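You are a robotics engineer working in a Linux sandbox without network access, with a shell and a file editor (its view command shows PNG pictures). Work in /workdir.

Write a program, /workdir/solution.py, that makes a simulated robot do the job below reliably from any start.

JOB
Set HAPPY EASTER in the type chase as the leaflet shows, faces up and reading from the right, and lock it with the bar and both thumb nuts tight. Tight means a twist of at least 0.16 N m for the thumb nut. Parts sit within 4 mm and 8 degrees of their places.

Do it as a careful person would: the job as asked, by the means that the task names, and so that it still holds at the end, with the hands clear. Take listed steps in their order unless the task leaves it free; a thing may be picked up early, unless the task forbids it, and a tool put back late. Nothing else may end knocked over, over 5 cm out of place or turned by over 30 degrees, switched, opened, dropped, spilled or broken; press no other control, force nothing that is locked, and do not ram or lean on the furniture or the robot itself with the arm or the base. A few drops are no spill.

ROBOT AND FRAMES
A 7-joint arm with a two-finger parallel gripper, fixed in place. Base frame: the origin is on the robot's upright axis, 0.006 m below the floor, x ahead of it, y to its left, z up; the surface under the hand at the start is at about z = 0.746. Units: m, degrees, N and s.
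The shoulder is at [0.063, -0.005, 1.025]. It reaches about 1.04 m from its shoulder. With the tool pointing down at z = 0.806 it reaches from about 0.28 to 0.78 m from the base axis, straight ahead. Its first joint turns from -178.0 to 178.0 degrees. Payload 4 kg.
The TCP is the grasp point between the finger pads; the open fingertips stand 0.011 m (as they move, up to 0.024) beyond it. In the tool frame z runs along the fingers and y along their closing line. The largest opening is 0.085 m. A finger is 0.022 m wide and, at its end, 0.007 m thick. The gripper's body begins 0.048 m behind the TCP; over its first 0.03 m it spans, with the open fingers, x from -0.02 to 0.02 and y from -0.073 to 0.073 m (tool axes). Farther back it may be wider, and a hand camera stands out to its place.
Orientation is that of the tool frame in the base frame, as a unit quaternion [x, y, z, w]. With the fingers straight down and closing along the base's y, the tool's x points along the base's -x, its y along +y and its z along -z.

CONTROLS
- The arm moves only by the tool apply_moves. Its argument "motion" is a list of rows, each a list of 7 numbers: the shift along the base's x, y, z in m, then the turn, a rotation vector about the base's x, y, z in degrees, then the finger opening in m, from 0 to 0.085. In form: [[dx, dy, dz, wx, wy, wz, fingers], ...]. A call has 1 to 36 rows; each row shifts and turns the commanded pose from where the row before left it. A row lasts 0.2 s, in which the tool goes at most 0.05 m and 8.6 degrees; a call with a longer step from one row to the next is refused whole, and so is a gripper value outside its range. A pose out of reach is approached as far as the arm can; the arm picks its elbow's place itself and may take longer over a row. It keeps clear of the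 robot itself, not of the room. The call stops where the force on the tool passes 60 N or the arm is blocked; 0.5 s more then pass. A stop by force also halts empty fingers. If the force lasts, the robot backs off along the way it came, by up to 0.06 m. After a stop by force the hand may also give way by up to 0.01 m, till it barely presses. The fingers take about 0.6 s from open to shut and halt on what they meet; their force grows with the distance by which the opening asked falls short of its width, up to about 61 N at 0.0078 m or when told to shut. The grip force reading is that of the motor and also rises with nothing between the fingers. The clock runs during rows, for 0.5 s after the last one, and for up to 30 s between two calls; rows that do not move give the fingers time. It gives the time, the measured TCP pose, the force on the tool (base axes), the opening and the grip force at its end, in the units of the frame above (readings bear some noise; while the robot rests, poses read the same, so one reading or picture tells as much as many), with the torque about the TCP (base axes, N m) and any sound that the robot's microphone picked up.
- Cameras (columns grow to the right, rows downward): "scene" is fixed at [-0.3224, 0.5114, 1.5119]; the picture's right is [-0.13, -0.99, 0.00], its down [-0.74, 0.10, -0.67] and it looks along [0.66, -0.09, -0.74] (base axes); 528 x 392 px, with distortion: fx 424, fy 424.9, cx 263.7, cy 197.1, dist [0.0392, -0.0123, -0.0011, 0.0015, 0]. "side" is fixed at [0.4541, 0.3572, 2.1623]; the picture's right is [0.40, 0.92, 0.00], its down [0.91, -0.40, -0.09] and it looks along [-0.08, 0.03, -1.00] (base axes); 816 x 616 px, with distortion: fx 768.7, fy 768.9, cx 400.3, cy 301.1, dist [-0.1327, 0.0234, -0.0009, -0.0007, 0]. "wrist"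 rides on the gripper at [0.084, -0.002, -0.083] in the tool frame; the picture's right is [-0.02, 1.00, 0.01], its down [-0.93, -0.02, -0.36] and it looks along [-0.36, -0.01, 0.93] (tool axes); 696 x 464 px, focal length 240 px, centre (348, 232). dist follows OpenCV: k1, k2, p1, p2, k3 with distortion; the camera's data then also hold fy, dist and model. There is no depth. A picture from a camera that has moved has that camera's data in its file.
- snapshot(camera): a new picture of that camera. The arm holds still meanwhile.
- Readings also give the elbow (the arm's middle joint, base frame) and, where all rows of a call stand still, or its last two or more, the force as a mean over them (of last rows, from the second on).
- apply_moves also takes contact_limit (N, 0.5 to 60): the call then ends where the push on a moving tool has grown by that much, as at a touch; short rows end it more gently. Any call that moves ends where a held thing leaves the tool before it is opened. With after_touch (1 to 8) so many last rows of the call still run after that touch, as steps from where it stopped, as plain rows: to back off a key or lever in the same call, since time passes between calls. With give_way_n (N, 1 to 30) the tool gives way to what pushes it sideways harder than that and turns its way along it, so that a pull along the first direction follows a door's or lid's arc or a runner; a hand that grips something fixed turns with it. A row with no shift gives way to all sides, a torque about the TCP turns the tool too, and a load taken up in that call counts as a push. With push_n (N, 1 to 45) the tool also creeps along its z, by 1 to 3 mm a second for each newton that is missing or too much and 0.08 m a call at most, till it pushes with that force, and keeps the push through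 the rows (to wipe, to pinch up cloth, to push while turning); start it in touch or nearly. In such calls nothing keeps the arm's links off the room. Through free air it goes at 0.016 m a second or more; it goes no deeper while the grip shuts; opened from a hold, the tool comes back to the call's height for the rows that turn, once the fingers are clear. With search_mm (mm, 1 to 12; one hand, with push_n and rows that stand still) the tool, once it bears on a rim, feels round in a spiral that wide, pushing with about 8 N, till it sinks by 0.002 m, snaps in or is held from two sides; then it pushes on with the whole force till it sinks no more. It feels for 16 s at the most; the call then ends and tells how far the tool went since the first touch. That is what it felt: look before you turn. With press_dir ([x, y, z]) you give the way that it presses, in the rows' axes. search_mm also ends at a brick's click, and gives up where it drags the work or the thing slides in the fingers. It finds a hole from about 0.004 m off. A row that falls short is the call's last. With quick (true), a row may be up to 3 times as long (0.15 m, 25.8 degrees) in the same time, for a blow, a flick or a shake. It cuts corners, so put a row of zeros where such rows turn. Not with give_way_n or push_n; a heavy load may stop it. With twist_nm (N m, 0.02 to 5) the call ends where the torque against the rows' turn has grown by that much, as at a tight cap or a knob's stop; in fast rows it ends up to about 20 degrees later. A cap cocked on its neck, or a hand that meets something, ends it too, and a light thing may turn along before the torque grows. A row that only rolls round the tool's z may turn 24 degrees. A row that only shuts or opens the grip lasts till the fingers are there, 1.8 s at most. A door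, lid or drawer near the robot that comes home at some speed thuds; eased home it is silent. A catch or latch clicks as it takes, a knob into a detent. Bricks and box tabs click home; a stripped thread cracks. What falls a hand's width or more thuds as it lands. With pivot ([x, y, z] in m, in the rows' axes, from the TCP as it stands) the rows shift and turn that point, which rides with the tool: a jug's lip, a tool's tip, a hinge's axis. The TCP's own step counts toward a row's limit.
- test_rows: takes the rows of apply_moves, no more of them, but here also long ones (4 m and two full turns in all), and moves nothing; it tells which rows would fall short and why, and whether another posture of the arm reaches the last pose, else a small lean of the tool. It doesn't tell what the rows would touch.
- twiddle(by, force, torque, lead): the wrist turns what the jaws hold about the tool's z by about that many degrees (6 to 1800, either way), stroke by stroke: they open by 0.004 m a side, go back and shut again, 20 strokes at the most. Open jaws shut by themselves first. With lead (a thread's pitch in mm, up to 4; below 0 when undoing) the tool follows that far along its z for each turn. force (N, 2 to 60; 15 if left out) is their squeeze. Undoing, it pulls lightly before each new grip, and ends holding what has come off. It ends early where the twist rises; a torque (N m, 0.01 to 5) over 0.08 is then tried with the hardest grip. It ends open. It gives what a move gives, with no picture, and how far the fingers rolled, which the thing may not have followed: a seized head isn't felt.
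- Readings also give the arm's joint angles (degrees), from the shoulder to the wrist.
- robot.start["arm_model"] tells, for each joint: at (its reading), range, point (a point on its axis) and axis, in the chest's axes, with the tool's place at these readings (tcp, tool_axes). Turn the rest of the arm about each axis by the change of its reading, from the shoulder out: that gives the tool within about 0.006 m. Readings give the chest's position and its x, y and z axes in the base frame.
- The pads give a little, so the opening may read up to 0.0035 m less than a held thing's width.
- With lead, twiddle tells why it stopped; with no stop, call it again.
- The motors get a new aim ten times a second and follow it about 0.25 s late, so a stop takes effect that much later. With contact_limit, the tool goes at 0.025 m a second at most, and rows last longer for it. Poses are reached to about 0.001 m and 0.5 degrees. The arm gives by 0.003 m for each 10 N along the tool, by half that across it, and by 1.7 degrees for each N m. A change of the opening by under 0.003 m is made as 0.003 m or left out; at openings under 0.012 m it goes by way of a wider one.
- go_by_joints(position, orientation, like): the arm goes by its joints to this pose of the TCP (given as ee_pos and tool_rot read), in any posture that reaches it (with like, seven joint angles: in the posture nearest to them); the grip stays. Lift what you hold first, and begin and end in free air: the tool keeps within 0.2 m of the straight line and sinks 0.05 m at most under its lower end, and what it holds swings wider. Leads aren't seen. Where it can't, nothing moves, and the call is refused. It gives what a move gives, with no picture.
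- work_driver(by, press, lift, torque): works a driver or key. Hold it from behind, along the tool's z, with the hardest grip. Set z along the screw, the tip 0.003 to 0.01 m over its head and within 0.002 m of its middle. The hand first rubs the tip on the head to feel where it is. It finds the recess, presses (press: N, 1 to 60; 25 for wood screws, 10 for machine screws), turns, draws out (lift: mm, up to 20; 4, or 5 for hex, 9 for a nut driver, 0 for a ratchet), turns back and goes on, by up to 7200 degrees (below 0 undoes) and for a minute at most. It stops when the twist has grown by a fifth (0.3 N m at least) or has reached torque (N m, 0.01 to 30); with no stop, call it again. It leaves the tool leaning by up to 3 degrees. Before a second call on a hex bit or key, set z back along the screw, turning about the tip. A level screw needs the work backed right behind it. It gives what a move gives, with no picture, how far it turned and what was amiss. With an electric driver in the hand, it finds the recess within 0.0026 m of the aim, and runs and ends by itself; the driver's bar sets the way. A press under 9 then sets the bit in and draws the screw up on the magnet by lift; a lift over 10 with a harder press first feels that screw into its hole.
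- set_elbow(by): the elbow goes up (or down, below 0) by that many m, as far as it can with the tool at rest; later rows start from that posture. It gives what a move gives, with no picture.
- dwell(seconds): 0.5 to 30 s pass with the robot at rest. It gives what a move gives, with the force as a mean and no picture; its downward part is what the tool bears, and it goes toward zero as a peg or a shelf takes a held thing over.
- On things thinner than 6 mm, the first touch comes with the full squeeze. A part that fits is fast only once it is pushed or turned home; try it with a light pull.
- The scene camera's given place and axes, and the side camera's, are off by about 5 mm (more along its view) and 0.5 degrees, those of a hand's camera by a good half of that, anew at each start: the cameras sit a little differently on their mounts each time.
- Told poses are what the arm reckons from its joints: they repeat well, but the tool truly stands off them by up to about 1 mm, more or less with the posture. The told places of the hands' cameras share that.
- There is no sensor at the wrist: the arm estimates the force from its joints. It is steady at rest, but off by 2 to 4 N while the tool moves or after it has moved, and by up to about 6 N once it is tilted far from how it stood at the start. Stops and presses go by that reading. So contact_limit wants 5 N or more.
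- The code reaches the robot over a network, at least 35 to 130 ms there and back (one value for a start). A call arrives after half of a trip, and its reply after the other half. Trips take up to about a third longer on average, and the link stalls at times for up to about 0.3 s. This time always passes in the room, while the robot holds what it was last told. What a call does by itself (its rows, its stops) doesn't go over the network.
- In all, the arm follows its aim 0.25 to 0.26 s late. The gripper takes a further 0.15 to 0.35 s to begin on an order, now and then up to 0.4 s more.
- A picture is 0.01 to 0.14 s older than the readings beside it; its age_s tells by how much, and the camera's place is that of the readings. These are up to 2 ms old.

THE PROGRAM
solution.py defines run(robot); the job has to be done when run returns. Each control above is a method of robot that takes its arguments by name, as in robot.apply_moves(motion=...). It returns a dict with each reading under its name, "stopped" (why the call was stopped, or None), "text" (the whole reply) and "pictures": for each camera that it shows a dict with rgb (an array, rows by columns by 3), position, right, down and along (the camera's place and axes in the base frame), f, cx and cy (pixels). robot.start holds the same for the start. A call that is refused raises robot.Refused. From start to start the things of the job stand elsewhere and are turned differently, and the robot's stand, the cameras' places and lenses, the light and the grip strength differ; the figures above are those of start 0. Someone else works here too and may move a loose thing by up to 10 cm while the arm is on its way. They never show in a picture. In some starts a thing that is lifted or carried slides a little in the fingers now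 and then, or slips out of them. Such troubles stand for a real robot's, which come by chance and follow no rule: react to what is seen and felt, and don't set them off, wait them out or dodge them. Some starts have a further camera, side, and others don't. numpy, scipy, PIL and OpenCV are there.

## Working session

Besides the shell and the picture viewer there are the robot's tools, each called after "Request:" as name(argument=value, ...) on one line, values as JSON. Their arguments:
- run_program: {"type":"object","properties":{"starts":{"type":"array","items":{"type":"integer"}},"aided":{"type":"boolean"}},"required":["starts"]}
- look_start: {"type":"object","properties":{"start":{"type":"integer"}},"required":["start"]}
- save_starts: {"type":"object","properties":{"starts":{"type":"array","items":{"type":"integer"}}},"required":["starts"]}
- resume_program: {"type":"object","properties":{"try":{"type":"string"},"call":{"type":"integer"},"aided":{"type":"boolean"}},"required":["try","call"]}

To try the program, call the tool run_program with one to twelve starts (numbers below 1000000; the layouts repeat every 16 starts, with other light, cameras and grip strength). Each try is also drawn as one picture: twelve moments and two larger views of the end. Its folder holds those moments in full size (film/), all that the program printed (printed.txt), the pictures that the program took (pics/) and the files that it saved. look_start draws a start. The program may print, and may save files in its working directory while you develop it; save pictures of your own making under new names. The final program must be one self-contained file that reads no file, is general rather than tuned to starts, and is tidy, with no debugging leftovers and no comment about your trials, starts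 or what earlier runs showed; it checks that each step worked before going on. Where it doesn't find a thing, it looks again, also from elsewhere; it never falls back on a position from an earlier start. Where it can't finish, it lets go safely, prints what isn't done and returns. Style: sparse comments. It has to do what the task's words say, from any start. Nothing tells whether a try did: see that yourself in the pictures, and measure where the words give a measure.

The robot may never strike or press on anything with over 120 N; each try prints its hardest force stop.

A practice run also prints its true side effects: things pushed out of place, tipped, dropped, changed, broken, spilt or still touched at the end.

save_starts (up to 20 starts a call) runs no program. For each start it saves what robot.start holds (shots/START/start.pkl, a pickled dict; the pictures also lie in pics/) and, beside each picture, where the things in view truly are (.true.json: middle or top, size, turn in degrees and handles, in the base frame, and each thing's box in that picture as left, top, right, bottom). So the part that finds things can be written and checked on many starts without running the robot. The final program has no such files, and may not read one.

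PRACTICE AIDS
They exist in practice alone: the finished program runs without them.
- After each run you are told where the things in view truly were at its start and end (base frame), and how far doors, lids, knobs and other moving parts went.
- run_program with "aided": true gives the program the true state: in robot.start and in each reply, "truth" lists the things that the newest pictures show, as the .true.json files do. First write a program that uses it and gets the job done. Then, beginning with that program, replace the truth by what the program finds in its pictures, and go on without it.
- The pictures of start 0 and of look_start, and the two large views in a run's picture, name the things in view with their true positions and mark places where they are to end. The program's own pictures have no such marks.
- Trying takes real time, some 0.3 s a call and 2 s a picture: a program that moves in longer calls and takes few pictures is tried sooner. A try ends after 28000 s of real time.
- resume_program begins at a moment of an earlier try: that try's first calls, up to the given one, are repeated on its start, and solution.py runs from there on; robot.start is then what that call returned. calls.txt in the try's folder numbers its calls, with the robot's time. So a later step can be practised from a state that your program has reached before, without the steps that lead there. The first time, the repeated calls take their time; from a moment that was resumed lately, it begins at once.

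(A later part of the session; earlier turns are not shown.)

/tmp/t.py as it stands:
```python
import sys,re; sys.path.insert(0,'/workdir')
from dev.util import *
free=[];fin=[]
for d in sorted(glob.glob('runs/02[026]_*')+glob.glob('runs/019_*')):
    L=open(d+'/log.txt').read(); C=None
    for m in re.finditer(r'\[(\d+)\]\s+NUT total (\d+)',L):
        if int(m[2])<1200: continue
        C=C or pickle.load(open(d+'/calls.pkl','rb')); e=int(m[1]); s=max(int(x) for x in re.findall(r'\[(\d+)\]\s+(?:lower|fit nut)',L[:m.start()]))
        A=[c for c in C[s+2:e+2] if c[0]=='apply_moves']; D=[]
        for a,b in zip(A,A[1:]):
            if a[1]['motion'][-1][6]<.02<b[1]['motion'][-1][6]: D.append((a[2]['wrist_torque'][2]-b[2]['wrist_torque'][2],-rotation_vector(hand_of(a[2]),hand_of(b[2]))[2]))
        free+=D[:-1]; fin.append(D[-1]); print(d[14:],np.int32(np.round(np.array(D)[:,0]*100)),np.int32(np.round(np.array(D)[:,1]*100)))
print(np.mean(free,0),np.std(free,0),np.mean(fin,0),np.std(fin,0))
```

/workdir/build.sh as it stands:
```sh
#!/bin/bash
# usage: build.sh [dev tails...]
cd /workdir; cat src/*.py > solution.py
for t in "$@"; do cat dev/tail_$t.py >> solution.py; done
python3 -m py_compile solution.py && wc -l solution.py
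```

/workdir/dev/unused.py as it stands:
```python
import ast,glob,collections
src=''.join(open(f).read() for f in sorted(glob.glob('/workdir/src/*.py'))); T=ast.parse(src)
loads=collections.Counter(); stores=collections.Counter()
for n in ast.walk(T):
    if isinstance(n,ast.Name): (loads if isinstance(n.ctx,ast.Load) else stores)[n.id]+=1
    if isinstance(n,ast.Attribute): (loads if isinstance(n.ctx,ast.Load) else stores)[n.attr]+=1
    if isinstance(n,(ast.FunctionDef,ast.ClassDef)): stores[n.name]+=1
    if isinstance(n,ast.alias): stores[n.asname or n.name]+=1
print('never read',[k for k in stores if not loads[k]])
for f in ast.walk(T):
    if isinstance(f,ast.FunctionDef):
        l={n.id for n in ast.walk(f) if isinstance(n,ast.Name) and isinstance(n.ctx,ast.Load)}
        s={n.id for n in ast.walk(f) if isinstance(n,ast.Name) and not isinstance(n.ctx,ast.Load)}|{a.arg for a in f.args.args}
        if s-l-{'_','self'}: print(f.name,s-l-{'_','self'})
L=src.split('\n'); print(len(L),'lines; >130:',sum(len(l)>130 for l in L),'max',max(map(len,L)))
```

View /workdir/runs/032_start5012/film.png

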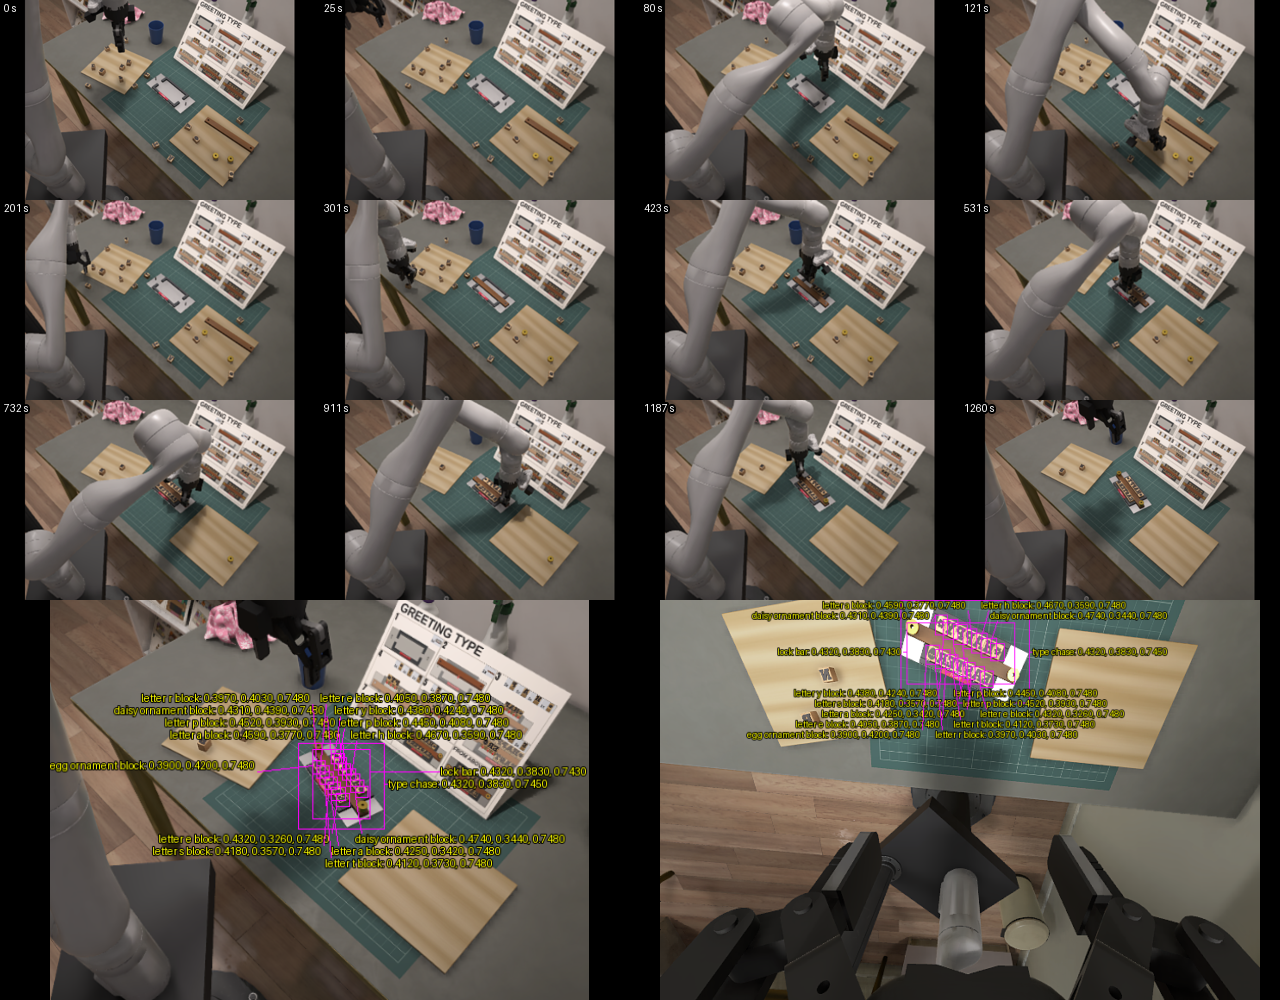

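```bash
cd /workdir; ./build.sh; python3 dev/unused.py; cat src/10_core.py src/20_view.py src/30_fit.py
```

```text
1983 solution.py
never read ['__init__', '_']
1984 lines; >130: 14 max 142
"""Set HAPPY EASTER in the type chase and lock it with the bar and both thumb nuts."""
import collections
import contextlib
import copy
import functools
import itertools

import cv2
import numpy as np
from scipy import ndimage
from scipy.spatial.transform import Rotation

MM = 0.001
X, Y, Z = np.eye(3)


class Mishap(Exception):
    """A step did not work."""


class NoRoom(Mishap):
    """The hand would come too near to something."""


# ---------------------------------------------------------------- poses: 4 x 4, single or stacked

def unit(v):
    return v / (np.linalg.norm(v, axis=-1, keepdims=True) + 1e-20)


def dot(a, b):
    return np.sum(a * b, -1)


def wrap(angle):
    return (angle + 180) % 360 - 180


def bearing(v):
    return np.degrees(np.arctan2(v[..., 1], v[..., 0]))


def angle_between(a, b):
    return np.degrees(np.arccos(np.clip(dot(unit(a), unit(b)), -1, 1)))


def vector(*components):
    return np.stack(np.broadcast_arrays(*components), -1).astype(float)


def shift(*v):
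    v = np.asarray(v[0]) if len(v) == 1 else vector(*v)
    T = np.zeros(v.shape[:-1] + (4, 4)) + np.eye(4)
    T[..., :3, 3] = v
    return T


def turn(axis, degrees=1.0):
    v = np.asarray(axis, float) * np.asarray(degrees)[..., None]
    T = shift(v * 0)
    T[..., :3, :3] = Rotation.from_rotvec(v.reshape(-1, 3), degrees=True).as_matrix().reshape(v.shape + (3,))
    return T


def turning(a, b):
    """The shortest turn from one direction to another."""
    return turn(unit(np.cross(a + 1e-9 * X, b)), angle_between(a, b))


def about(point, T):
    return shift(point) @ T @ shift(-point)


def scaled(scale):
    return np.diag([*np.ones(3) * scale, 1])


def origin(T):
    return T[..., :3, 3]


def inverse(T):
    return np.linalg.inv(T)


def apply(T, points):
    moved = np.asarray(points) @ np.swapaxes(T[..., :3, :3], -1, -2)
    return moved + (origin(T) if np.ndim(points) == 1 else T[..., None, :3, 3])


def rotation_vector(a, b):
    """The turn from pose a to pose b, about the base's axes, in degrees."""
    return Rotation.from_matrix(b[..., :3, :3] @ np.swapaxes(a[..., :3, :3], -1, -2)).as_rotvec(degrees=True)


def nudged(T, step):
    """T shifted by step[:3] (mm) and turned in place by step[3:6] (degrees), in base axes."""
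    out = shift(origin(T) + np.asarray(step[:3]) * MM)
    out[:3, :3] = cv2.Rodrigues(np.radians(step[3:6]))[0] @ T[:3, :3]
    return out


def distance(a, b):
    return np.linalg.norm(origin(a) - origin(b), axis=-1)


def swing(a, b):
    return np.linalg.norm(rotation_vector(a, b), axis=-1)


def raised(T, height):
    return shift(0, 0, height) @ T


def lattice(*axes):
    return np.stack(np.meshgrid(*axes, indexing="ij"), -1).reshape(-1, len(axes))


def around(reach, step):
    return np.arange(-reach, reach + step / 2, step)


def span(x, y, z):
    """A box as its lowest and highest corner, from three ranges in mm."""
    return np.sort(np.transpose([x, y, z]), axis=0) * MM


def corners(box):
    return lattice(*box.T)


def surface(box, step):
    points = lattice(*(np.linspace(a, b, 2 + int((b - a) / step)) for a, b in box.T))
    return points[np.any((points == box[0]) | (points == box[1]), 1)]


# ---------------------------------------------------------------- the hand and its camera

OPEN = 0.085
PAD = 11 * MM


def fingertip(opening):
    """How far the fingertips stand beyond the TCP."""
    return np.sqrt(0.0572 ** 2 - (opening / 2 - 0.006) ** 2) - 0.0332


def hand_boxes(opening):
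    """The fingers in eight boxes, then palm, wrist and camera, in the tool frame."""
    half, tip = opening / 2 / MM, fingertip(opening) / MM
    finger = ((11, 7.5, -8, 0), (11, 11, -22, -8), (11, 16, -38, -22), (20, 31, -62, -37))
    reach = 62 + half / 4
    return [*(span((-x, x), (side * half, side * (half + y)), (tip + back, tip + front))
              for x, y, back, front in finger for side in (1, -1)),
            span((-20, 20), (-reach, reach), (-100, tip - 60)),
            span((-39, 39), (-43, 43), (-150, -62)),
            span((-46, 46), (-46, 46), (-350, -130)),
            span((40, 92), (-48, 48), (-215, -135)),
            span((40, 112), (-28, 28), (-125, -74))]


@functools.lru_cache(32)
def hand_points(opening, room=2 * MM):
    """Points all over the hand, with some room round the pads and more round the rest."""
    boxes = hand_boxes(opening)
    pads = [surface(box + np.outer([-1, 1], [room, room, 0]), 4 * MM) for box in boxes[:6]]
    rest = [surface(box + [[-5 * MM], [5 * MM]], 12 * MM if box[1, 2] > -0.1 else 20 * MM) for box in boxes[6:]]
    return np.vstack(pads + rest)


class View:
    """A picture with the pose of its camera (x right, y down, z along)."""

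    def __init__(self, picture, hand=None, opening=OPEN, correction=np.eye(4)):
        self.rgb = np.ascontiguousarray(picture["rgb"], np.uint8)
        self.f, self.centre = picture["f"], np.array([picture["cx"], picture["cy"]]) - 0.5
        self.told = shift(picture["position"])
        axes = np.transpose([picture["right"], picture["down"], picture["along"]])
        self.told[:3, :3] = Rotation.from_matrix(axes).as_matrix()
        self.hand, self.opening = hand, opening
        self.correct(correction)

    def correct(self, correction):
        self.pose = self.told @ correction
        self.eye = origin(self.pose)
        vars(self).pop("halved", None)
        self.free = np.ones(self.rgb.shape[:2], np.uint8)
        if self.hand is not None:
            margin = 9 if np.allclose(correction, np.eye(4)) else 2
            for box in hand_boxes(self.opening)[:9]:
                self.blank(self.free, apply(self.hand, np.maximum(corners(box), [-1, -1, -0.085])), margin)

    def grain(self):
        """Each pixel's edge direction as a doubled-angle vector, longer for a clearer edge."""
        smooth = cv2.GaussianBlur(tones(self.rgb), (0, 0), 0.9)
        u, v = (cv2.Sobel(smooth, cv2.CV_32F, a, 1 - a, scale=1 / 8) for a in (1, 0))
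        doubled = np.dstack([(u * u - v * v).sum(2), 2 * (u * v).sum(2)])
        size = np.sqrt(np.linalg.norm(doubled, axis=2, keepdims=True))
        return np.int8(127 * doubled / (size * size + 3 * size + 4))

    def blank(self, mask, points, margin):
        """Clear the outline of some points in a mask of the picture."""
        if np.min((points - self.eye) @ self.pose[:3, 2]) > 0.005:
            hull = cv2.convexHull(np.round(self.project(points)).astype(np.int32))
            cv2.fillConvexPoly(mask, hull, 0)
            cv2.polylines(mask, [hull], True, 0, 2 * margin)

    def without(self, parts, behind):
        """The picture's free area, less the parts that may hide another one."""
        mask = self.free.copy()
        depth = np.linalg.norm(behind.centre - self.eye) + behind.size[0] - behind.size[1]
        for part in parts:
            if np.linalg.norm(part.centre - self.eye) < depth + 0.01 and part.outline()[:, 2].max() > behind.centre[2] - 0.004:
                self.blank(mask, part.outline(), 1)
        return mask

    def project(self, points, pose=None):
        pose = self.pose if pose is None else pose
        local = (points - pose[:3, 3]) @ pose[:3, :3]
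        return local[..., :2] / np.maximum(local[..., 2:], 1e-4) * self.f + self.centre

    def rays(self, pixels):
        flat = (np.asarray(pixels, float) - self.centre) / self.f
        return flat @ self.pose[:3, :2].T + self.pose[:3, 2]

    def sees(self, points):
        return pick(self.free, self.project(points)) > 0

    def homography(self, plane):
        lens = np.array([[self.f, 0, self.centre[0]], [0, self.f, self.centre[1]], [0, 0, 1]])
        return lens @ (inverse(self.pose) @ plane)[:3, [0, 1, 3]]

    def rectified(self, image, plane, size, step, method=cv2.INTER_LINEAR):
        """The image on a square grid about a plane's origin: columns along its x, rows along its y."""
        corner = plane @ shift((X + Y) * (1 - size) / 2 * step)
        return warped(image, self.homography(corner) * [step, step, 1], (size, size), method)

    def halved(self):
        small = copy.copy(self)
        vars(small).pop("grain", None)
        small.rgb = cv2.resize(self.rgb, None, fx=0.5, fy=0.5, interpolation=cv2.INTER_AREA)
        small.free = cv2.resize(self.free, small.rgb.shape[1::-1], interpolation=cv2.INTER_NEAREST)
        small.f, small.centre = self.f / 2, (self.centre - 0.5) / 2
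        return small


def warped(image, homography, shape, method=cv2.INTER_LINEAR):
    return cv2.warpPerspective(image, homography, shape[1::-1], flags=method | cv2.WARP_INVERSE_MAP)


def disc(radius):
    return cv2.getStructuringElement(cv2.MORPH_ELLIPSE, (2 * radius + 1, 2 * radius + 1))


def pick(image, pixels):
    """The image's nearest values, and zero outside it."""
    u, v = np.moveaxis(np.round(np.clip(pixels, -1, 1e4)).astype(int), -1, 0)
    inside = (u >= 0) & (v >= 0) & (u < image.shape[1]) & (v < image.shape[0])
    values = image[v * inside, u * inside]
    return values * (inside if image.ndim == 2 else inside[..., None])


def tones(rgb):
    """Brightness, red against green, and yellow against blue."""
    return cv2.transform(rgb.astype(np.float32), np.array([[.35, .45, .2], [1.2, -1.2, 0], [.4, .4, -.8]]))


# ---------------------------------------------------------------- fitting shapes to edges

class Prism:
    """Closed outlines (mm, the inside on their left) drawn out between two heights."""

    def __init__(self, loops, low, high, dark=False, step=2.0):
        self.low, self.high, self.dark = low * MM, high * MM, dark
        rim, along, posts, before, after = [], [], [], [], []
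        for loop in loops:
            loop = np.array(loop, float)
            sides = np.roll(loop, -1, 0) - loop
            for corner, side, last in zip(loop, sides, np.roll(sides, 1, 0)):
                count = max(1, int(np.linalg.norm(side) / step + 0.3))
                rim += [corner + side * (i + 0.75) / (count + 0.5) for i in range(count)]
                along += [unit(side)] * count
                for z in np.arange(low + 2, high - 1.9, step):
                    posts.append([*corner, z])
                    before.append(unit(last))
                    after.append(unit(side))
        self.rim, self.along = np.array(rim) * MM, np.array(along)
        self.posts = np.reshape(posts, (-1, 3)) * MM
        self.before, self.after = np.reshape(before, (-1, 2)), np.reshape(after, (-1, 2))
        self.origin = np.min(loops[0], axis=0) - 1
        self.plan = np.zeros(np.int32(np.ptp(loops[0], axis=0) * 5 + 10)[::-1], np.uint8)
        cv2.fillPoly(self.plan, [np.int32(np.round((loop - self.origin) * 5)) for loop in loops], 1)

    def contains(self, points):
        inside = (points[..., 2] > self.low) & (points[..., 2] < self.high)
        inside[inside] = pick(self.plan, (points[inside][:, :2] / MM - self.origin) * 5) > 0
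        return inside

    def edges(self, eye):
        """Points on the edges that face an eye, their directions, and which way the open air lies."""
        def outward(along):
            return np.c_[along[:, 1], -along[:, 0], np.zeros(len(along))]

        count = len(self.rim)
        flat, side, up = np.c_[self.along, np.zeros(count)], outward(self.along), np.tile(Z, (count, 1))
        points = np.vstack([np.c_[self.rim, [self.high] * count], np.c_[self.rim, [self.low] * count], self.posts])
        along = np.vstack([flat, flat, np.tile(Z, (len(self.posts), 1))])
        first, second = np.vstack([side, side, outward(self.before)]), np.vstack([up, -up, outward(self.after)])
        sight = unit(eye - points)
        a, b = np.sum(first * sight, 1), np.sum(second * sight, 1)
        keep = a * b < 0
        if not self.dark and self.high - self.low > 5 * MM:
            keep |= (np.minimum(a, b) > 0.15) & (np.sum(first * second, 1) < 0.5)
        return points[keep], along[keep], unit(first + second)[keep]


def rectangle(x, y):
    return np.array([(-x, -y), (x, -y), (x, y), (-x, y)])


def circle(radius, x=0.0, count=24):
    angles = np.arange(count) * 2 * np.pi / count
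    return np.c_[x + radius * np.cos(angles), radius * np.sin(angles)]


SIGHT_STEPS = np.array([0.3, 1, 2, 3, 4.5, 6, 8, 11, 14, 18, 23, 29, 36, 45]) * MM


def visible_edges(shape, eye):
    found = [prism.edges(eye) for prism in shape]
    points, along, air = (np.vstack(column) for column in zip(*found))
    dark = np.concatenate([[prism.dark] * len(edges[0]) for prism, edges in zip(shape, found)]) > 0
    lines = (points + air * 0.4 * MM)[:, None] + unit(eye - points)[:, None] * SIGHT_STEPS[:, None]
    lines[..., 2] += np.where(air[:, 2:] < 0, 0.3 * MM, 0)
    clear = ~np.any([prism.contains(lines).any(1) for prism in shape], 0)
    return points[clear], along[clear], air[clear], dark[clear]


def nearest_edges(image, pixels, normals, dark, reach):
    """Offset along each normal to the best edge within reach, and that edge's strength."""
    steps = np.arange(-reach - 1.5, reach + 1.6, 0.5)
    sideways = normals[:, ::-1] * [1, -1]
    profile = 0
    for side in (-1.2, 0, 1.2):
        grid = (pixels + side * sideways)[:, None] + normals[:, None] * steps[:, None]
        profile += tones(cv2.remap(image, np.float32(grid), None, cv2.INTER_LINEAR, borderMode=cv2.BORDER_REPLICATE))
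    slope = (profile[:, 3:] - profile[:, :-3]) / 4.5
    steps = (steps[3:] + steps[:-3]) / 2
    wrong_way = dark[:, None] & (slope[..., 0] < 0) & (slope.sum(2) < 0)
    strength = np.linalg.norm(slope, axis=2) * np.where(wrong_way, 0.05, 1)
    left, middle, right = strength[:, :-2], strength[:, 1:-1], strength[:, 2:]
    peak = (middle >= left) & (middle > right)
    best = np.argmax(peak * np.sqrt(middle) * np.exp(-(steps[1:-1] / reach) ** 2), 1)
    left, middle, right, peak = (a[np.arange(len(best)), best] for a in (left, middle, right, peak))
    fraction = np.clip((right - left) / np.maximum(4 * middle - 2 * left - 2 * right, 1e-6), -1, 1)
    return steps[best + 1] + 0.5 * fraction, middle * peak


def fit_edges(sightings, spread, reaches):
    """Fit parameters of known spread so that shapes lie on the pictures' edges.

    A sighting is (shape, view, mask, place); place(parameters, view) gives the shape's and the camera's pose.
    Returns the parameters, the share of edge points that found an edge, and their number.
    """
    spread = np.array(spread, float)
    state, free = np.zeros(len(spread)), np.flatnonzero(spread)
    share, count = 0.0, 0
    for reach in reaches:
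        rows, offsets, strengths = [], [], []
        for shape, view, mask, place in sightings:
            def pixels_of(points, state):
                pose, camera = place(state, view)
                return view.project(apply(pose, points), camera)

            pose, camera = place(state, view)
            points, along, air, dark = visible_edges(shape, apply(inverse(pose), camera[:3, 3]))
            pixels = pixels_of(points, state)
            seen = pick(mask[4:-4, 4:-4], pixels - 4) > 0
            if seen.sum() < 6:
                continue
            points, along, air, dark, pixels = (a[seen] for a in (points, along, air, dark, pixels))
            normals = unit(pixels_of(points + along * MM, state) - pixels)[:, ::-1] * [1, -1]
            normals[np.sum(normals * (pixels_of(points + air * MM, state) - pixels), 1) < 0] *= -1
            offset, strength = nearest_edges(view.rgb, pixels, normals, dark, reach)
            moved = [pixels_of(points, state + 0.01 * step) - pixels for step in np.diag(spread)[free]]
            rows.append(np.sum(np.array(moved) * normals, 2).T * 100)
            offsets.append(offset)
            strengths.append(strength)
        if not rows:
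            return state, 0.0, 0
        rows, offsets, strengths = np.vstack(rows), np.concatenate(offsets), np.concatenate(strengths)
        step = np.zeros(len(free))
        for width in (reach, reach / 2, reach / 4, reach / 4):
            weight = strengths ** 2 / (strengths ** 2 + 16) / (1 + ((offsets - rows @ step) / width) ** 2) ** 2
            weighted = rows.T * weight / max(1, reach / 2) ** 2
            step = np.linalg.solve(weighted @ rows + np.eye(len(free)), weighted @ offsets - state[free] / spread[free])
        state[free] += step * spread[free]
        hit = (np.abs(offsets - rows @ step) < 0.8) & (strengths > 2.5)
        share, count = hit.mean(), hit.sum()
    return state, share, count


def edge_scores(shape, pose, offsets, view):
    """How well the shape lies on edges, from -1 to 1, for each of many shifts of its pose."""
    points, along, _, _ = visible_edges(shape, apply(inverse(pose), view.eye))
    points, ahead = apply(pose, points), apply(pose, points + along * MM)
    u, v = unit(view.project(ahead) - view.project(points)).T
    pixels = view.project(points + offsets[:, None])
    match = np.sum(pick(view.grain, pixels) * np.c_[v * v - u * u, -2 * u * v], 2)
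    return np.sum(match * pick(view.free, pixels), 1) / (127 * len(points) + 1)
```

```bash
cd /workdir && cut -c1-170 src/40_parts.py; cat src/50_arm.py src/60_map.py src/65_terrain.py
```

```text
# ---------------------------------------------------------------- the parts, in mm at scale 1

DEPTH, SHOULDER, TYPE_HIGH = 24.0, 20.8, 23.3
WIDTHS = {"daisy": 15.45, "egg": 18.0, "H": 20.25, "A": 20.25, "P": 18.0, "Y": 19.6, "E": 16.85, "S": 16.6,
          "T": 19.0, "R": 19.6, "B": 18.0, "N": 20.25}
SIZES = {"chase": (230.4, 95.2, 23.0), "forme": (230.4, 95.2, 23.0), "bar": (222.0, 24.0, 12.0), "nut": (22.6, 22.6, 20.0),
         "block": (20.0, 20.0, 20.0), **{kind: (width, DEPTH, TYPE_HIGH) for kind, width in WIDTHS.items()}}
STUD_X, STUD_TOP, BAR_TOP, NUT_NECK = 100.0, 23.0, 12.0, 9.5
WALL_X, WALL_Y, WALL_TOP, ROW_Y = 64.8, 37.3, 9.0, 24.65
PLATE, BOARD = 5.9, 8.0

# The leaflet's rows, each from the right, with the side of the bar that it stands on.
ROWS = ((1, ("daisy", "H", "A", "P", "P", "Y", "daisy")), (-1, ("E", "A", "S", "T", "E", "R", "egg")))
NEEDED = collections.Counter(["bar", *(kind for _, row in ROWS for kind in row), "nut", "nut"])
EXPECTED = NEEDED + collections.Counter(["B", "N"])  # with the spare letters

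# Outlines of the faces as x y pairs in tenths of a mm; a bar begins a hole.
FACES = {
    "daisy": "37 -21 56 -19 65 -8 65 8 56 19 37 21 45 39 39 52 25 60 11 58 0 43 -11 58 -25 60 -39 52 -45 39 -37 21 "
             "-56 19 -65 8 -65 -8 -56 -19 -37 -22 -45 -39 -39 -52 -25 -60 -11 -58 0 -43 11 -58 25 -60 39 -52 45 -39 "
             "| 6 -10 -6 -10 -12 0 -6 10 6 10 12 0",
    "egg": "-16 95 -37 80 -57 48 -69 10 -71 -25 -63 -60 -42 -86 -15 -96 15 -96 42 -86 63 -60 71 -25 69 10 57 48 "
           "37 80 16 95 | -35 -29 -49 -25 -49 -11 -35 -7 -27 -18 | 4 -29 -10 -25 -10 -11 4 -7 12 -18 | 43 -29 "
           "29 -25 29 -11 43 -7 51 -18",
    "H": "-21 20 -21 52 -8 52 -8 94 -89 94 -89 52 -75 52 -75 -52 -89 -52 -89 -94 -8 -94 -8 -52 -21 -52 -21 -20 "
         "21 -20 21 -52 8 -52 8 -94 89 -94 89 -52 75 -52 75 52 89 52 89 94 8 94 8 52 21 52 21 20",
    "A": "-90 -93 2 -93 2 -52 -14 -52 -10 -32 30 -32 34 -52 18 -52 18 -93 90 -93 90 -51 76 -51 48 53 64 53 64 93 "
         "-36 93 -74 -51 -90 -51 | -2 -3 10 49 24 -3",
    "P": "-20 -93 76 -93 76 -52 62 -52 62 52 76 52 76 93 -14 93 -41 89 -62 75 -74 54 -76 31 -69 4 -51 -16 -23 -26 "
         "9 -26 9 -52 -20 -52 | 9 55 9 13 -12 14 -22 25 -22 43 -12 54",
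    "Y": "-57 -92 54 -92 54 -50 25 -50 25 -12 70 54 86 54 86 92 -5 92 -5 54 4 54 -13 30 -30 54 -18 54 -18 92 -85 92 "
         "-85 54 -71 54 -28 -12 -28 -50 -57 -50",
    "E": "-71 -93 71 -93 71 -51 57 -51 57 51 71 51 71 93 -70 93 -70 20 -39 20 -33 53 3 53 3 22 -23 22 -23 -19 3 -19 "
         "3 -53 -33 -53 -40 -14 -71 -14",
    "S": "-68 32 -30 32 -20 51 -1 60 15 55 16 40 0 31 -23 25 -43 15 -59 1 -68 -19 -71 -40 -66 -61 -53 -78 -35 -90 "
         "-13 -94 9 -93 27 -86 40 -77 45 -92 71 -92 71 -29 30 -29 22 -52 2 -61 -14 -56 -16 -41 0 -32 24 -25 44 -17 "
         "59 -1 68 19 70 40 65 62 53 79 34 90 12 94 -5 93 -22 87 -34 76 -41 90 -68 90",
    "T": "-56 -93 56 -93 56 -52 27 -52 27 53 45 53 51 18 82 18 82 93 -82 93 -82 18 -51 18 -45 53 -27 53 -27 -52 "
         "-56 -52",
    "R": "-86 -94 -42 -94 -24 -84 -16 -66 -8 -32 0 -20 18 -18 18 -52 4 -52 4 -94 86 -94 86 -52 70 -52 70 52 86 52 "
         "86 94 -12 94 -44 88 -64 70 -70 46 -62 20 -40 2 -56 -12 -66 -50 -86 -52 | 18 54 18 18 -6 20 -16 30 -16 44 "
         "-6 54",
    "B": "-32 92 -65 73 -76 43 -71 18 -58 1 -72 -16 -78 -42 -65 -75 -32 -93 78 -94 78 -53 62 -53 62 52 78 52 78 94 "
         "| 9 55 9 19 -12 19 -23 38 -12 55 | 9 -15 9 -54 -15 -54 -27 -34 -15 -15",
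    "N": "-90 53 -73 53 -73 -94 -15 -94 39 10 39 -52 23 -52 23 -94 89 -94 89 -52 73 -52 73 54 89 54 89 94 13 94 "
         "-41 -9 -41 53 -25 53 -25 94 -90 94",
}


@functools.lru_cache(None)
def face_loops(kind):
    return [np.array(loop.split(), float).reshape(-1, 2) / 10 for loop in FACES[kind].split("|")]


@functools.lru_cache(None)
def shape_of(kind):
    """A part's prisms. Its origin is in the middle of its foot; the chase's is on top of its plate."""
    x, y, z = np.array(SIZES[kind]) / [2, 2, 1]
    if kind == "chase":
        half = np.array([(WALL_X, WALL_Y), (WALL_X, 12.7), (76.5, 12.7), (76.5, 46.6)])
        wall = np.vstack([half, half[::-1] * [-1, 1]])
        return [Prism([rectangle(x, y)], -0.2, 0, step=4),
                *(Prism([wall * side], 0, WALL_TOP, dark=True, step=3) for side in (1, -1))]
    if kind == "forme":
        rows = [rectangle(WALL_X - 0.7, DEPTH / 2) + (0, side * ROW_Y) for side in (1, -1)]
        return [*shape_of("chase"), *shape_of("bar"), *(Prism([row], WALL_TOP, SHOULDER, step=4) for row in rows)]
    if kind == "bar":
        holes = [circle(3.8, side * STUD_X, 12)[::-1] for side in (1, -1)]
        return [Prism([rectangle(x, y), *holes], 0, z, step=3)]
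    if kind == "nut":
        bore = circle(3.25, 0, 12)[::-1]
        return [Prism([circle(x), bore], NUT_NECK, z), Prism([circle(7), bore], 0, NUT_NECK)]
    if kind == "block":
        return [Prism([rectangle(x, y)], 0, z)]
    return [Prism([rectangle(x, y)], 0, SHOULDER), Prism(face_loops(kind), SHOULDER, z, dark=True)]


class Part:
    def __init__(self, kind, pose, scale):
        self.kind, self.pose, self.scale = kind, pose, scale
        self.shape = shape_of(kind)
        self.size = np.array(SIZES[kind]) * MM * scale
        self.box = self.size * [[-0.5, -0.5, 0], [0.5, 0.5, 1]]
        self.share = 0.0

    @property
    def centre(self):
        return apply(self.pose, self.box.mean(0))

    @property
    def tilt(self):
        return angle_between(self.pose[:3, 2], Z)

    def outline(self):
        return apply(self.pose, corners(self.box))

    def sides(self):
        return np.vstack([self.pose[:3, :3].T, -self.pose[:3, :3].T])

    def rim(self):
        """Points in the part's frame on which it can rest."""
        if self.kind != "nut":
            return corners(self.box)
        return np.vstack([vector(*prism.rim.T, z) for prism in self.shape for z in (prism.low, prism.high)]) * self.scale

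    def boxes(self):
        if self.kind != "chase":
            return [self.box]
        quarter = (span((0, 116), (0, 48), (-1, 0)), span((0, 77), (WALL_Y, 47), (0, WALL_TOP)),
                   span((WALL_X, 77), (12, 47), (0, WALL_TOP)), span((STUD_X - 3, STUD_X + 3), (0, 3), (0, STUD_TOP)))
        return [box * signs * self.scale for box in quarter for signs in lattice((1, -1), (1, -1), [1])]

    def at(self, pose):
        return Part(self.kind, pose, self.scale)

    def turned(self, degrees):
        return self.at(self.pose @ turn(Z, degrees))

    def levelled(self):
        """This part tipped onto its nearest face."""
        slopes = self.pose[2, :3]
        up = self.pose[:3, abs(slopes).argmax()] * np.sign(slopes[abs(slopes).argmax()])
        return self.at(about(self.centre, turning(up, Z)) @ self.pose)

    def facing_along(self, side):
        """This plain block with its axes renamed so that a given side is its face."""
        change = np.round(turning(Z, np.round(side @ self.pose[:3, :3])))
        size = abs(self.size @ change[:3, :3])
        block = Part("block", self.pose @ shift(self.box.mean(0)) @ change @ shift(-size * Z / 2), size / MM / SIZES["block"])
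        block.share = self.share
        return block

    def fitted(self, views, spread, reaches=(5, 3, 2, 1.5), hidden_by=(), axes=np.eye(4)):
        """This part moved onto its edges; spread is the doubt in its shift (mm), turn (degrees) and size (%)."""
        def changed(state):
            scale = self.scale * (1 + state[6:].squeeze() / 100) if len(state) > 6 else self.scale
            step = (state[:6].reshape(2, 3) @ axes[:3, :3].T).ravel()
            return nudged(middle, step) @ shift(-self.box.mean(0) * scale / self.scale), scale

        def place(state, view):
            pose, scale = changed(state)
            return pose @ scaled(scale), view.pose

        middle = self.pose @ shift(self.box.mean(0))
        sightings = [(self.shape, view, view.without(hidden_by, self), place) for view in views]
        state, share, count = fit_edges(sightings, spread, reaches)
        part = Part(self.kind, *changed(state))
        part.share = share * min(1, count / 25)
        return part

    def slid(self, views, offsets):
        """This part at the one of many shifts that puts it best on edges."""
        scores = np.mean([edge_scores(self.shape, self.pose @ scaled(self.scale), offsets, view) for view in views], 0)
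        part = self.at(shift(offsets[scores.argmax()]) @ self.pose)
        part.share = scores.max()
        return part


def best_of(parts, count=1):
    return sorted(parts, key=lambda part: -part.share)[:count]


# ---------------------------------------------------------------- the arm

ROOT = np.array([0.06, 0.0, 1.025])
UPPER_ARM, FOREARM, HAND_LENGTH = 0.4208, 0.3143, 0.3095
MAST = np.array([-0.09, 0.2])  # on the robot's stand
LEFTMOST = 103  # farther left, the forearm meets the mast
DOWN = turn(X, 180)


def posture(poses):
    """The wrist's distance from the shoulder, its least bend wherever the elbow is, and its bend and roll with the elbow on top."""
    arm = origin(poses) - HAND_LENGTH * poses[..., :3, 2] - ROOT
    stretch = np.linalg.norm(arm, axis=-1, keepdims=True)
    out = (UPPER_ARM ** 2 - FOREARM ** 2 + stretch ** 2) / (2 * stretch)
    up = unit(np.cross(arm, np.cross(Z, arm)))
    forearm = arm - unit(arm) * out - up * np.sqrt(np.maximum(UPPER_ARM ** 2 - out ** 2, 0))
    hinge = np.cross(forearm, poses[..., :3, 2])
    roll = bearing(vector(-dot(hinge, poses[..., :3, 1]), dot(hinge, poses[..., :3, 0])))
    least = angle_between(arm, poses[..., :3, 2]) - angle_between(arm, forearm)
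    return stretch[..., 0], least, angle_between(forearm, poses[..., :3, 2]), roll


def reachable(poses):
    stretch, least, bend, roll = posture(poses)
    return ((stretch > 0.262) & (stretch < 0.718) & (least > 8) & (bend < 108) & (abs(roll) < 168)
            & (bearing(apply(poses, -HAND_LENGTH * Z) - ROOT) < LEFTMOST))


def from_stance(stance):
    """A hand pose from azimuth, radius and height, its twist, and its lean outward and to the left."""
    azimuth, radius, z, twist, outward, left = np.moveaxis(np.asarray(stance, float), -1, 0)
    return (shift(*ROOT[:2], z) @ turn(Z, azimuth) @ shift(radius, 0, 0) @ turn(vector(left, -outward, 0))
            @ turn(Z, twist) @ DOWN)


def to_stance(pose):
    azimuth = bearing(origin(pose) - ROOT)
    local = turn(Z, -azimuth) @ shift(*-ROOT[:2], 0) @ pose
    lean = unit(local[..., :2, 2]) * angle_between(local[..., :3, 2], -Z)[..., None]
    twist = bearing((turn(vector(-lean[..., 1], lean[..., 0], 0)) @ local)[..., :3, 0])
    roll = posture(pose)[3]
    return vector(azimuth, local[..., 0, 3], local[..., 2, 3], roll + wrap(twist - roll), lean[..., 0], lean[..., 1])


def effort(a, b):
    """About how many rows it takes from one stance to another."""
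    change = b - a
    way = np.linalg.norm(change[..., :3] * vector(np.radians(np.maximum(a, b)[..., 1]), 1, 1), axis=-1)
    spin = np.hypot(change[..., 0] + change[..., 3], np.linalg.norm(change[..., 4:], axis=-1))
    return np.maximum(way / 0.045, spin / 8)


def gap(a, b):
    return np.r_[(origin(b) - origin(a)) / MM, rotation_vector(a, b)]


def straight(a, b, step=0.049):
    count = 1 + int(max(distance(a, b) / step, swing(a, b) / 8.4))
    return [nudged(a, gap(a, b) * (i + 1) / count) for i in range(count)]


class Arm:
    def __init__(self, robot):
        self.robot, self.opening, self.correction, self.cramped = robot, OPEN, np.eye(4), False
        self.note(robot.start, afresh=True)
        self.sample = self.look()
        self.mount = inverse(self.pose) @ self.sample.told

    def note(self, reply, afresh=False):
        self.pose = shift(reply["ee_pos"])
        self.pose[:3, :3] = Rotation.from_quat(reply["tool_rot"]).as_matrix()
        self.stance, self.joints = to_stance(self.pose), reply["joint angles"]
        self.stance[3] = self.joints[6] + wrap(self.stance[3] - self.joints[6])
        self.width, self.twist = reply["width"], reply["wrist_torque"][2]
        if afresh or reply["stopped"]:
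            self.aim, self.readings = self.pose, 0
        return reply

    def follow(self, poses, rest=0, **options):
        """Go through some poses; returns why the arm stopped early, if it did."""
        poses = np.array([self.aim, *(p for a, b in zip([self.aim, *poses], poses) for p in straight(a, b))])
        steps = np.c_[np.diff(origin(poses), axis=0), rotation_vector(poses[:-1], poses[1:])].round(6).tolist()
        rows = [step + [self.opening] for step in steps + [[0.0] * 6] * rest]
        self.aim = poses[-1]
        for first in range(0, len(rows), 36):
            reply = self.note(self.robot.apply_moves(motion=rows[first:first + 36], **options))
            if reply["stopped"]:
                return reply["stopped"]
            if "out of reach" in reply["text"]:
                self.note(reply, afresh=True)
                self.cramped = True
                return "a pose is out of reach"
        return None

    def go(self, poses, rest=1, **options):
        """A move through free air. Where such moves end tells where the commanded pose lies."""
        stopped = self.follow(poses, rest, **options)
        if stopped:
            raise Mishap(stopped)
        self.readings = 1 if distance(self.aim, self.pose) > 2 * MM or swing(self.aim, self.pose) > 1.5 else self.readings + 1
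        self.aim = nudged(self.aim, gap(self.aim, self.pose) / min(self.readings, 4))
        if distance(self.pose, poses[-1]) > 10 * MM or swing(self.pose, poses[-1]) > 5:
            raise Mishap("the arm fell short of a pose")

    def square_up(self, stance):
        """Go to a stance high in the air, with the elbow on top."""
        pose, self.cramped = from_stance(stance), False
        try:
            self.note(self.robot.go_by_joints(position=origin(pose).tolist(), like=[stance[0], 10, 0, 85, 0, 80, stance[3]],
                                              orientation=Rotation.from_matrix(pose[:3, :3]).as_quat().tolist()), afresh=True)
        except self.robot.Refused:
            self.sweep(stance)

    def mind_elbow(self):
        """Raise the elbow if it has swung farther aside than the hand's roll accounts for."""
        usual = -0.28 * self.joints[6]
        if abs(self.joints[2] - usual) > abs(usual) + 25:
            with contextlib.suppress(self.robot.Refused):
                self.note(self.robot.set_elbow(by=0.2), afresh=True)

    def sweep(self, stance):
        self.go(from_stance(np.linspace(self.stance, stance, 2 + int(effort(self.stance, stance)))[1:]), rest=2)

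    def glide(self, pose, step=0.015, **options):
        self.go(straight(self.aim, pose, step), **options)

    def feel(self, *poses):
        """Go slowly through some poses; returns whether something was touched on the way."""
        steps = [p for a, b in zip([self.aim, *poses], poses) for p in straight(a, b, 3 * MM)]
        return self.follow(steps, contact_limit=7) is not None

    def fingers(self, opening):
        self.opening = float(np.clip(opening, 0, OPEN))
        self.follow([self.aim], rest=2)

    def grips(self):
        return self.width > self.opening + 2 * MM

    def look(self):
        picture = self.robot.snapshot(camera="wrist")["pictures"]["wrist"]
        return View(picture, self.pose, self.width, self.correction)


# ---------------------------------------------------------------- maps of the table, on a grid about the shoulder

CELL, GRID = 2 * MM, 1101


def cell_of(points):
    return (points[..., :2] - ROOT[:2]) / CELL + GRID // 2


def point_of(cells, z):
    return vector(*((np.asarray(cells) - GRID // 2) * CELL + ROOT[:2]).T, z)


def level(z):
    return shift(*ROOT[:2], z)


def overlaid(view, other, image, z):
    """An image from another view, as this one would see it if it all lay at one height."""
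    return warped(image, other.homography(level(z)) @ inverse(view.homography(level(z))), view.free.shape)


def matched_heights(view, others):
    """For each pixel the height at which the other views match it, and infinity where they don't."""
    def mean(image):
        return cv2.blur(image, (5, 5))

    grey, *greys = (np.ascontiguousarray(tones(v.rgb)[..., 0]) for v in [view, *others])
    masks = [cv2.erode(other.free, disc(3), borderValue=0) for other in others]
    middle = mean(grey)
    variance = mean(grey * grey) - middle ** 2 + 8
    levels = view.eye[2] - 1 / np.arange(0.8, 7.5, 0.07)
    scores = []
    for z in levels:
        total, count = 0, 0
        for other, image, mask in zip(others, greys, masks):
            image, seen = overlaid(view, other, image, z), overlaid(view, other, mask, z)
            centre = mean(image)
            likeness = (mean(grey * image) - middle * centre) / np.sqrt(variance * (mean(image * image) - centre ** 2 + 8))
            total, count = total + np.maximum(likeness, 0.2) * seen, count + seen
        scores.append(cv2.blur(total / np.maximum(count, 2), (3, 3)))
    scores = np.array(scores)
    best = np.clip(scores.argmax(0), 1, len(levels) - 2)
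    below, peak, above = (np.take_along_axis(scores, best[None] + i, 0)[0] for i in (-1, 0, 1))
    best = best + np.clip((above - below) / np.maximum(4 * peak - 2 * below - 2 * above, 1e-6), -1, 1)
    return np.float32(np.where((peak > 0.66) & (view.free > 0), np.interp(best, np.arange(len(levels)), levels), np.inf))


def looks_flat(view, others, z):
    own, agree, count = tones(view.rgb), 0, 0
    for other in others:
        seen = overlaid(view, other, other.free, z).astype(int)
        difference = np.linalg.norm(own - tones(overlaid(view, other, other.rgb, z)), axis=2)
        agree, count = agree + seen * (cv2.blur(difference, (3, 3)) < 8 + 0.12 * own[..., 0]), count + seen
    return (agree >= 2) & (agree >= 0.6 * count)


def measure_depths(views):
    """The table's height, and for each halved view the height of what each pixel shows."""
    views = [view.halved for view in views]
    nearby = [sorted(views, key=lambda other: distance(view.pose, other.pose))[1:] for view in views]
    matched = [matched_heights(view, others[:4]) for view, others in zip(views, nearby)]
    counts, edges = np.histogram(matched, np.arange(0.6, 0.9, MM))
    table = edges[np.argmax(ndimage.gaussian_filter1d(counts * 1.0, 3))]
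    return table, [np.float32(np.where(np.isinf(z) & looks_flat(view, others[:10], table), table, z))
                   for view, others, z in zip(views, nearby, matched)]


def measure_clutter(views):
    """The table's height, and a map of how far things rise over it."""
    table, depths = measure_depths(views)
    size = GRID // 3
    rise, standing = np.zeros((size, size), np.float32), None
    for height in np.arange(0.03, 0.34, 0.008):
        seen, passed, hits, blocked = np.zeros((4, size, size), int)
        for view, depth in zip((view.halved for view in views), depths):
            z = view.rectified(np.where(view.free, depth + 1, 0), level(table + height), size, 3 * CELL, cv2.INTER_NEAREST)
            seen += z > 0
            passed += (z > 0) & (z - 1 < table + height - 0.012)
            hits += abs(z - 1 - table - height) < 0.007
            blocked += np.isfinite(z) & (z - 1 > table + height - 0.012)
        if standing is None:
            standing = (seen >= 3) & (cv2.blur(blocked / (seen + 0.1), (5, 5)) > 0.13)
        standing &= passed <= 0.12 * seen
        rise[standing | ((hits >= 3) & (hits > passed))] = height
    return table, cv2.resize(rise, (GRID, GRID), interpolation=cv2.INTER_NEAREST)


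def mosaic(views, z):
    """The colours at one height, as seen from above."""
    total = 0
    for view in views:
        steep = -unit(view.rays(np.moveaxis(np.indices(view.free.shape)[::-1], 0, 2)))[..., 2]
        weight = cv2.erode(view.free, disc(6)) * np.maximum(steep - 0.45, 0) ** 2
        total += view.rectified(np.float32(np.dstack([view.rgb * weight[..., None], weight])), level(z), GRID, CELL)
    return total[..., :3] / (total[..., 3:] + 1e-6)


def stamp(image, points, value, grow=0):
    """Raise a map to a value under the outline of some points, grown by some cells."""
    hull = cv2.convexHull(np.int32(np.round(np.clip(cell_of(points), 0, GRID - 1))))
    (x0, y0), (x1, y1) = np.maximum(hull.min(0)[0] - grow, 0), hull.max(0)[0] + grow + 1
    patch = image[y0:y1, x0:x1]
    mask = cv2.dilate(cv2.fillConvexPoly(np.zeros(patch.shape, np.uint8), np.int32(hull - (x0, y0)), 1), disc(grow)) > 0
    patch[mask] = np.maximum(patch[mask], value)
    return image


def footprints(parts, grow):
    image = np.zeros((GRID, GRID), np.uint8)
    for part in parts:
        stamp(image, part.outline(), 1, grow)
    return image > 0


def range_from(point):
    return np.linalg.norm(np.moveaxis(np.indices((GRID, GRID))[::-1], 0, 2) - cell_of(point), axis=2) * CELL


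def clearance(heights, poses, points):
    """For each pose, how far some points that ride with it stay above a map."""
    gaps = [np.zeros(0)]
    for first in range(0, len(poses), 200):
        moved = apply(np.asarray(poses[first:first + 200]), points)
        gaps.append(np.min(moved[..., 2] - pick(heights, cell_of(moved)), 1))
    return np.concatenate(gaps)


def route(start, goal, heights, points):
    """Hand poses from one stance to another: as low and direct as keeps some points of the hand above a map."""
    plans = []
    for lift, radius, early, slanting in itertools.product((0, 0.006, 0.014, 0.025, 0.045, 0.08, 0.13, 0.2, 0.3),
                                                           (None, 0.62, 0.54, 0.46, 0.38, 0.32), (None, True, False), (False, True)):
        stops = np.array([start, start, start, start, goal, goal, goal, goal])
        stops[1:-1, 2] = max(start[2], goal[2]) + lift
        if slanting:
            stops[[1, -2], 2] = stops[[0, -1], 2] + min(lift, 0.02)
        if radius:
            stops[2:-2, 1] = radius
        if early is not None:
            stops[3:5, 3:] = (goal if early else start)[3:]
        plans.append((effort(stops[:-1], stops[1:]).sum() + 150 * lift, stops))
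    for _, stops in sorted(plans, key=lambda plan: plan[0]):
        legs = [np.linspace(a, b, 2 + int(effort(a, b)))[1:] for a, b in zip(stops[1:-2], stops[2:-1]) if np.any(a != b)]
        way = np.vstack([stops[1], *legs])
        poses, begun = from_stance(np.vstack([way, (way[1:] + way[:-1]) / 2])), int(way[0, 2] == start[2])
        stretch, least, bend, _ = posture(poses[begun:])
        if (np.all((stretch > 0.252) & (stretch < 0.728) & (least > 6) & (bend < 114))
                and clearance(heights, poses, points[::7]).min() > 0 and clearance(heights, poses, points).min() > 0):
            return from_stance(np.vstack([way[begun:], goal]))
    raise NoRoom("there is no clear way for the hand")


TALL, BERTH = 0.06, 6  # so many cells are kept free round tall things


class Terrain:
    """The table with its mat and boards, and whatever else stands on it."""

    def __init__(self, table, rise):
        self.table, self.rise, self.berth = table, rise, BERTH
        self.mat, self.boards = np.zeros((2, GRID, GRID), np.uint8)

    def map_ground(self, colours, chase, parts):
        near, shades = range_from(chase.centre), tones(100 * np.log(colours + 40))
        beside = footprints([chase], 25) & ~footprints([chase], 10)
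        mat = np.linalg.norm((shades - np.median(shades[beside], 0)) * [0.3, 1, 1], axis=2) < 16
        self.mat = cv2.medianBlur(np.uint8(mat & (near < 0.33)), 7)
        warmth = colours[..., 0] - colours[..., 2] + 0.3 * colours[..., 1]
        plain, wood = np.percentile(warmth[(near < 0.42) & (self.mat == 0) & (self.rise < 0.03)], [15, 85])
        boards = np.uint8((warmth > (plain + wood) / 2) & ~footprints([chase, *parts], 2))
        closed = cv2.morphologyEx(cv2.morphologyEx(boards, cv2.MORPH_OPEN, disc(3)), cv2.MORPH_CLOSE, disc(10))
        self.boards = closed & cv2.dilate(cv2.erode(closed, disc(12)), disc(18))

    def bears(self, part):
        return -2.5 * MM < apply(part.pose, part.rim())[:, 2].min() - self.table < 0.033

    def account_for(self, part):
        self.rise[footprints([part], 12) & (self.rise < TALL)] = 0

    def heights(self, parts):
        tall = cv2.dilate(np.float32((self.rise > TALL) * (self.rise + self.berth * CELL)), disc(self.berth))
        heights = np.float32(self.table + np.max([self.rise, tall, cv2.dilate(self.boards, disc(1)) * BOARD * MM], 0))
        for points in (apply(part.pose, corners(box)) for part in parts for box in part.boxes()):
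            stamp(heights, points, points[:, 2].max())
        return heights

    def free_places(self, parts):
        """Points on the mat, and how much room there is round each."""
        room = cv2.distanceTransform(self.mat * (~footprints(parts, 2) & (self.rise < 0.03)), cv2.DIST_L2, 3) * CELL
        room[abs(range_from(ROOT) - 0.49) > 0.15] = 0
        cells, rooms = [], []
        while room.max() > 0.02 and len(cells) < 12:
            cells.append(np.int32(np.unravel_index(room.argmax(), room.shape)[::-1]))
            rooms.append(room.max())
            cv2.circle(room, cells[-1], 20, 0, -1)
        if not cells:
            raise Mishap("there is no free place on the mat")
        return point_of(cells, self.table), np.array(rooms)
```

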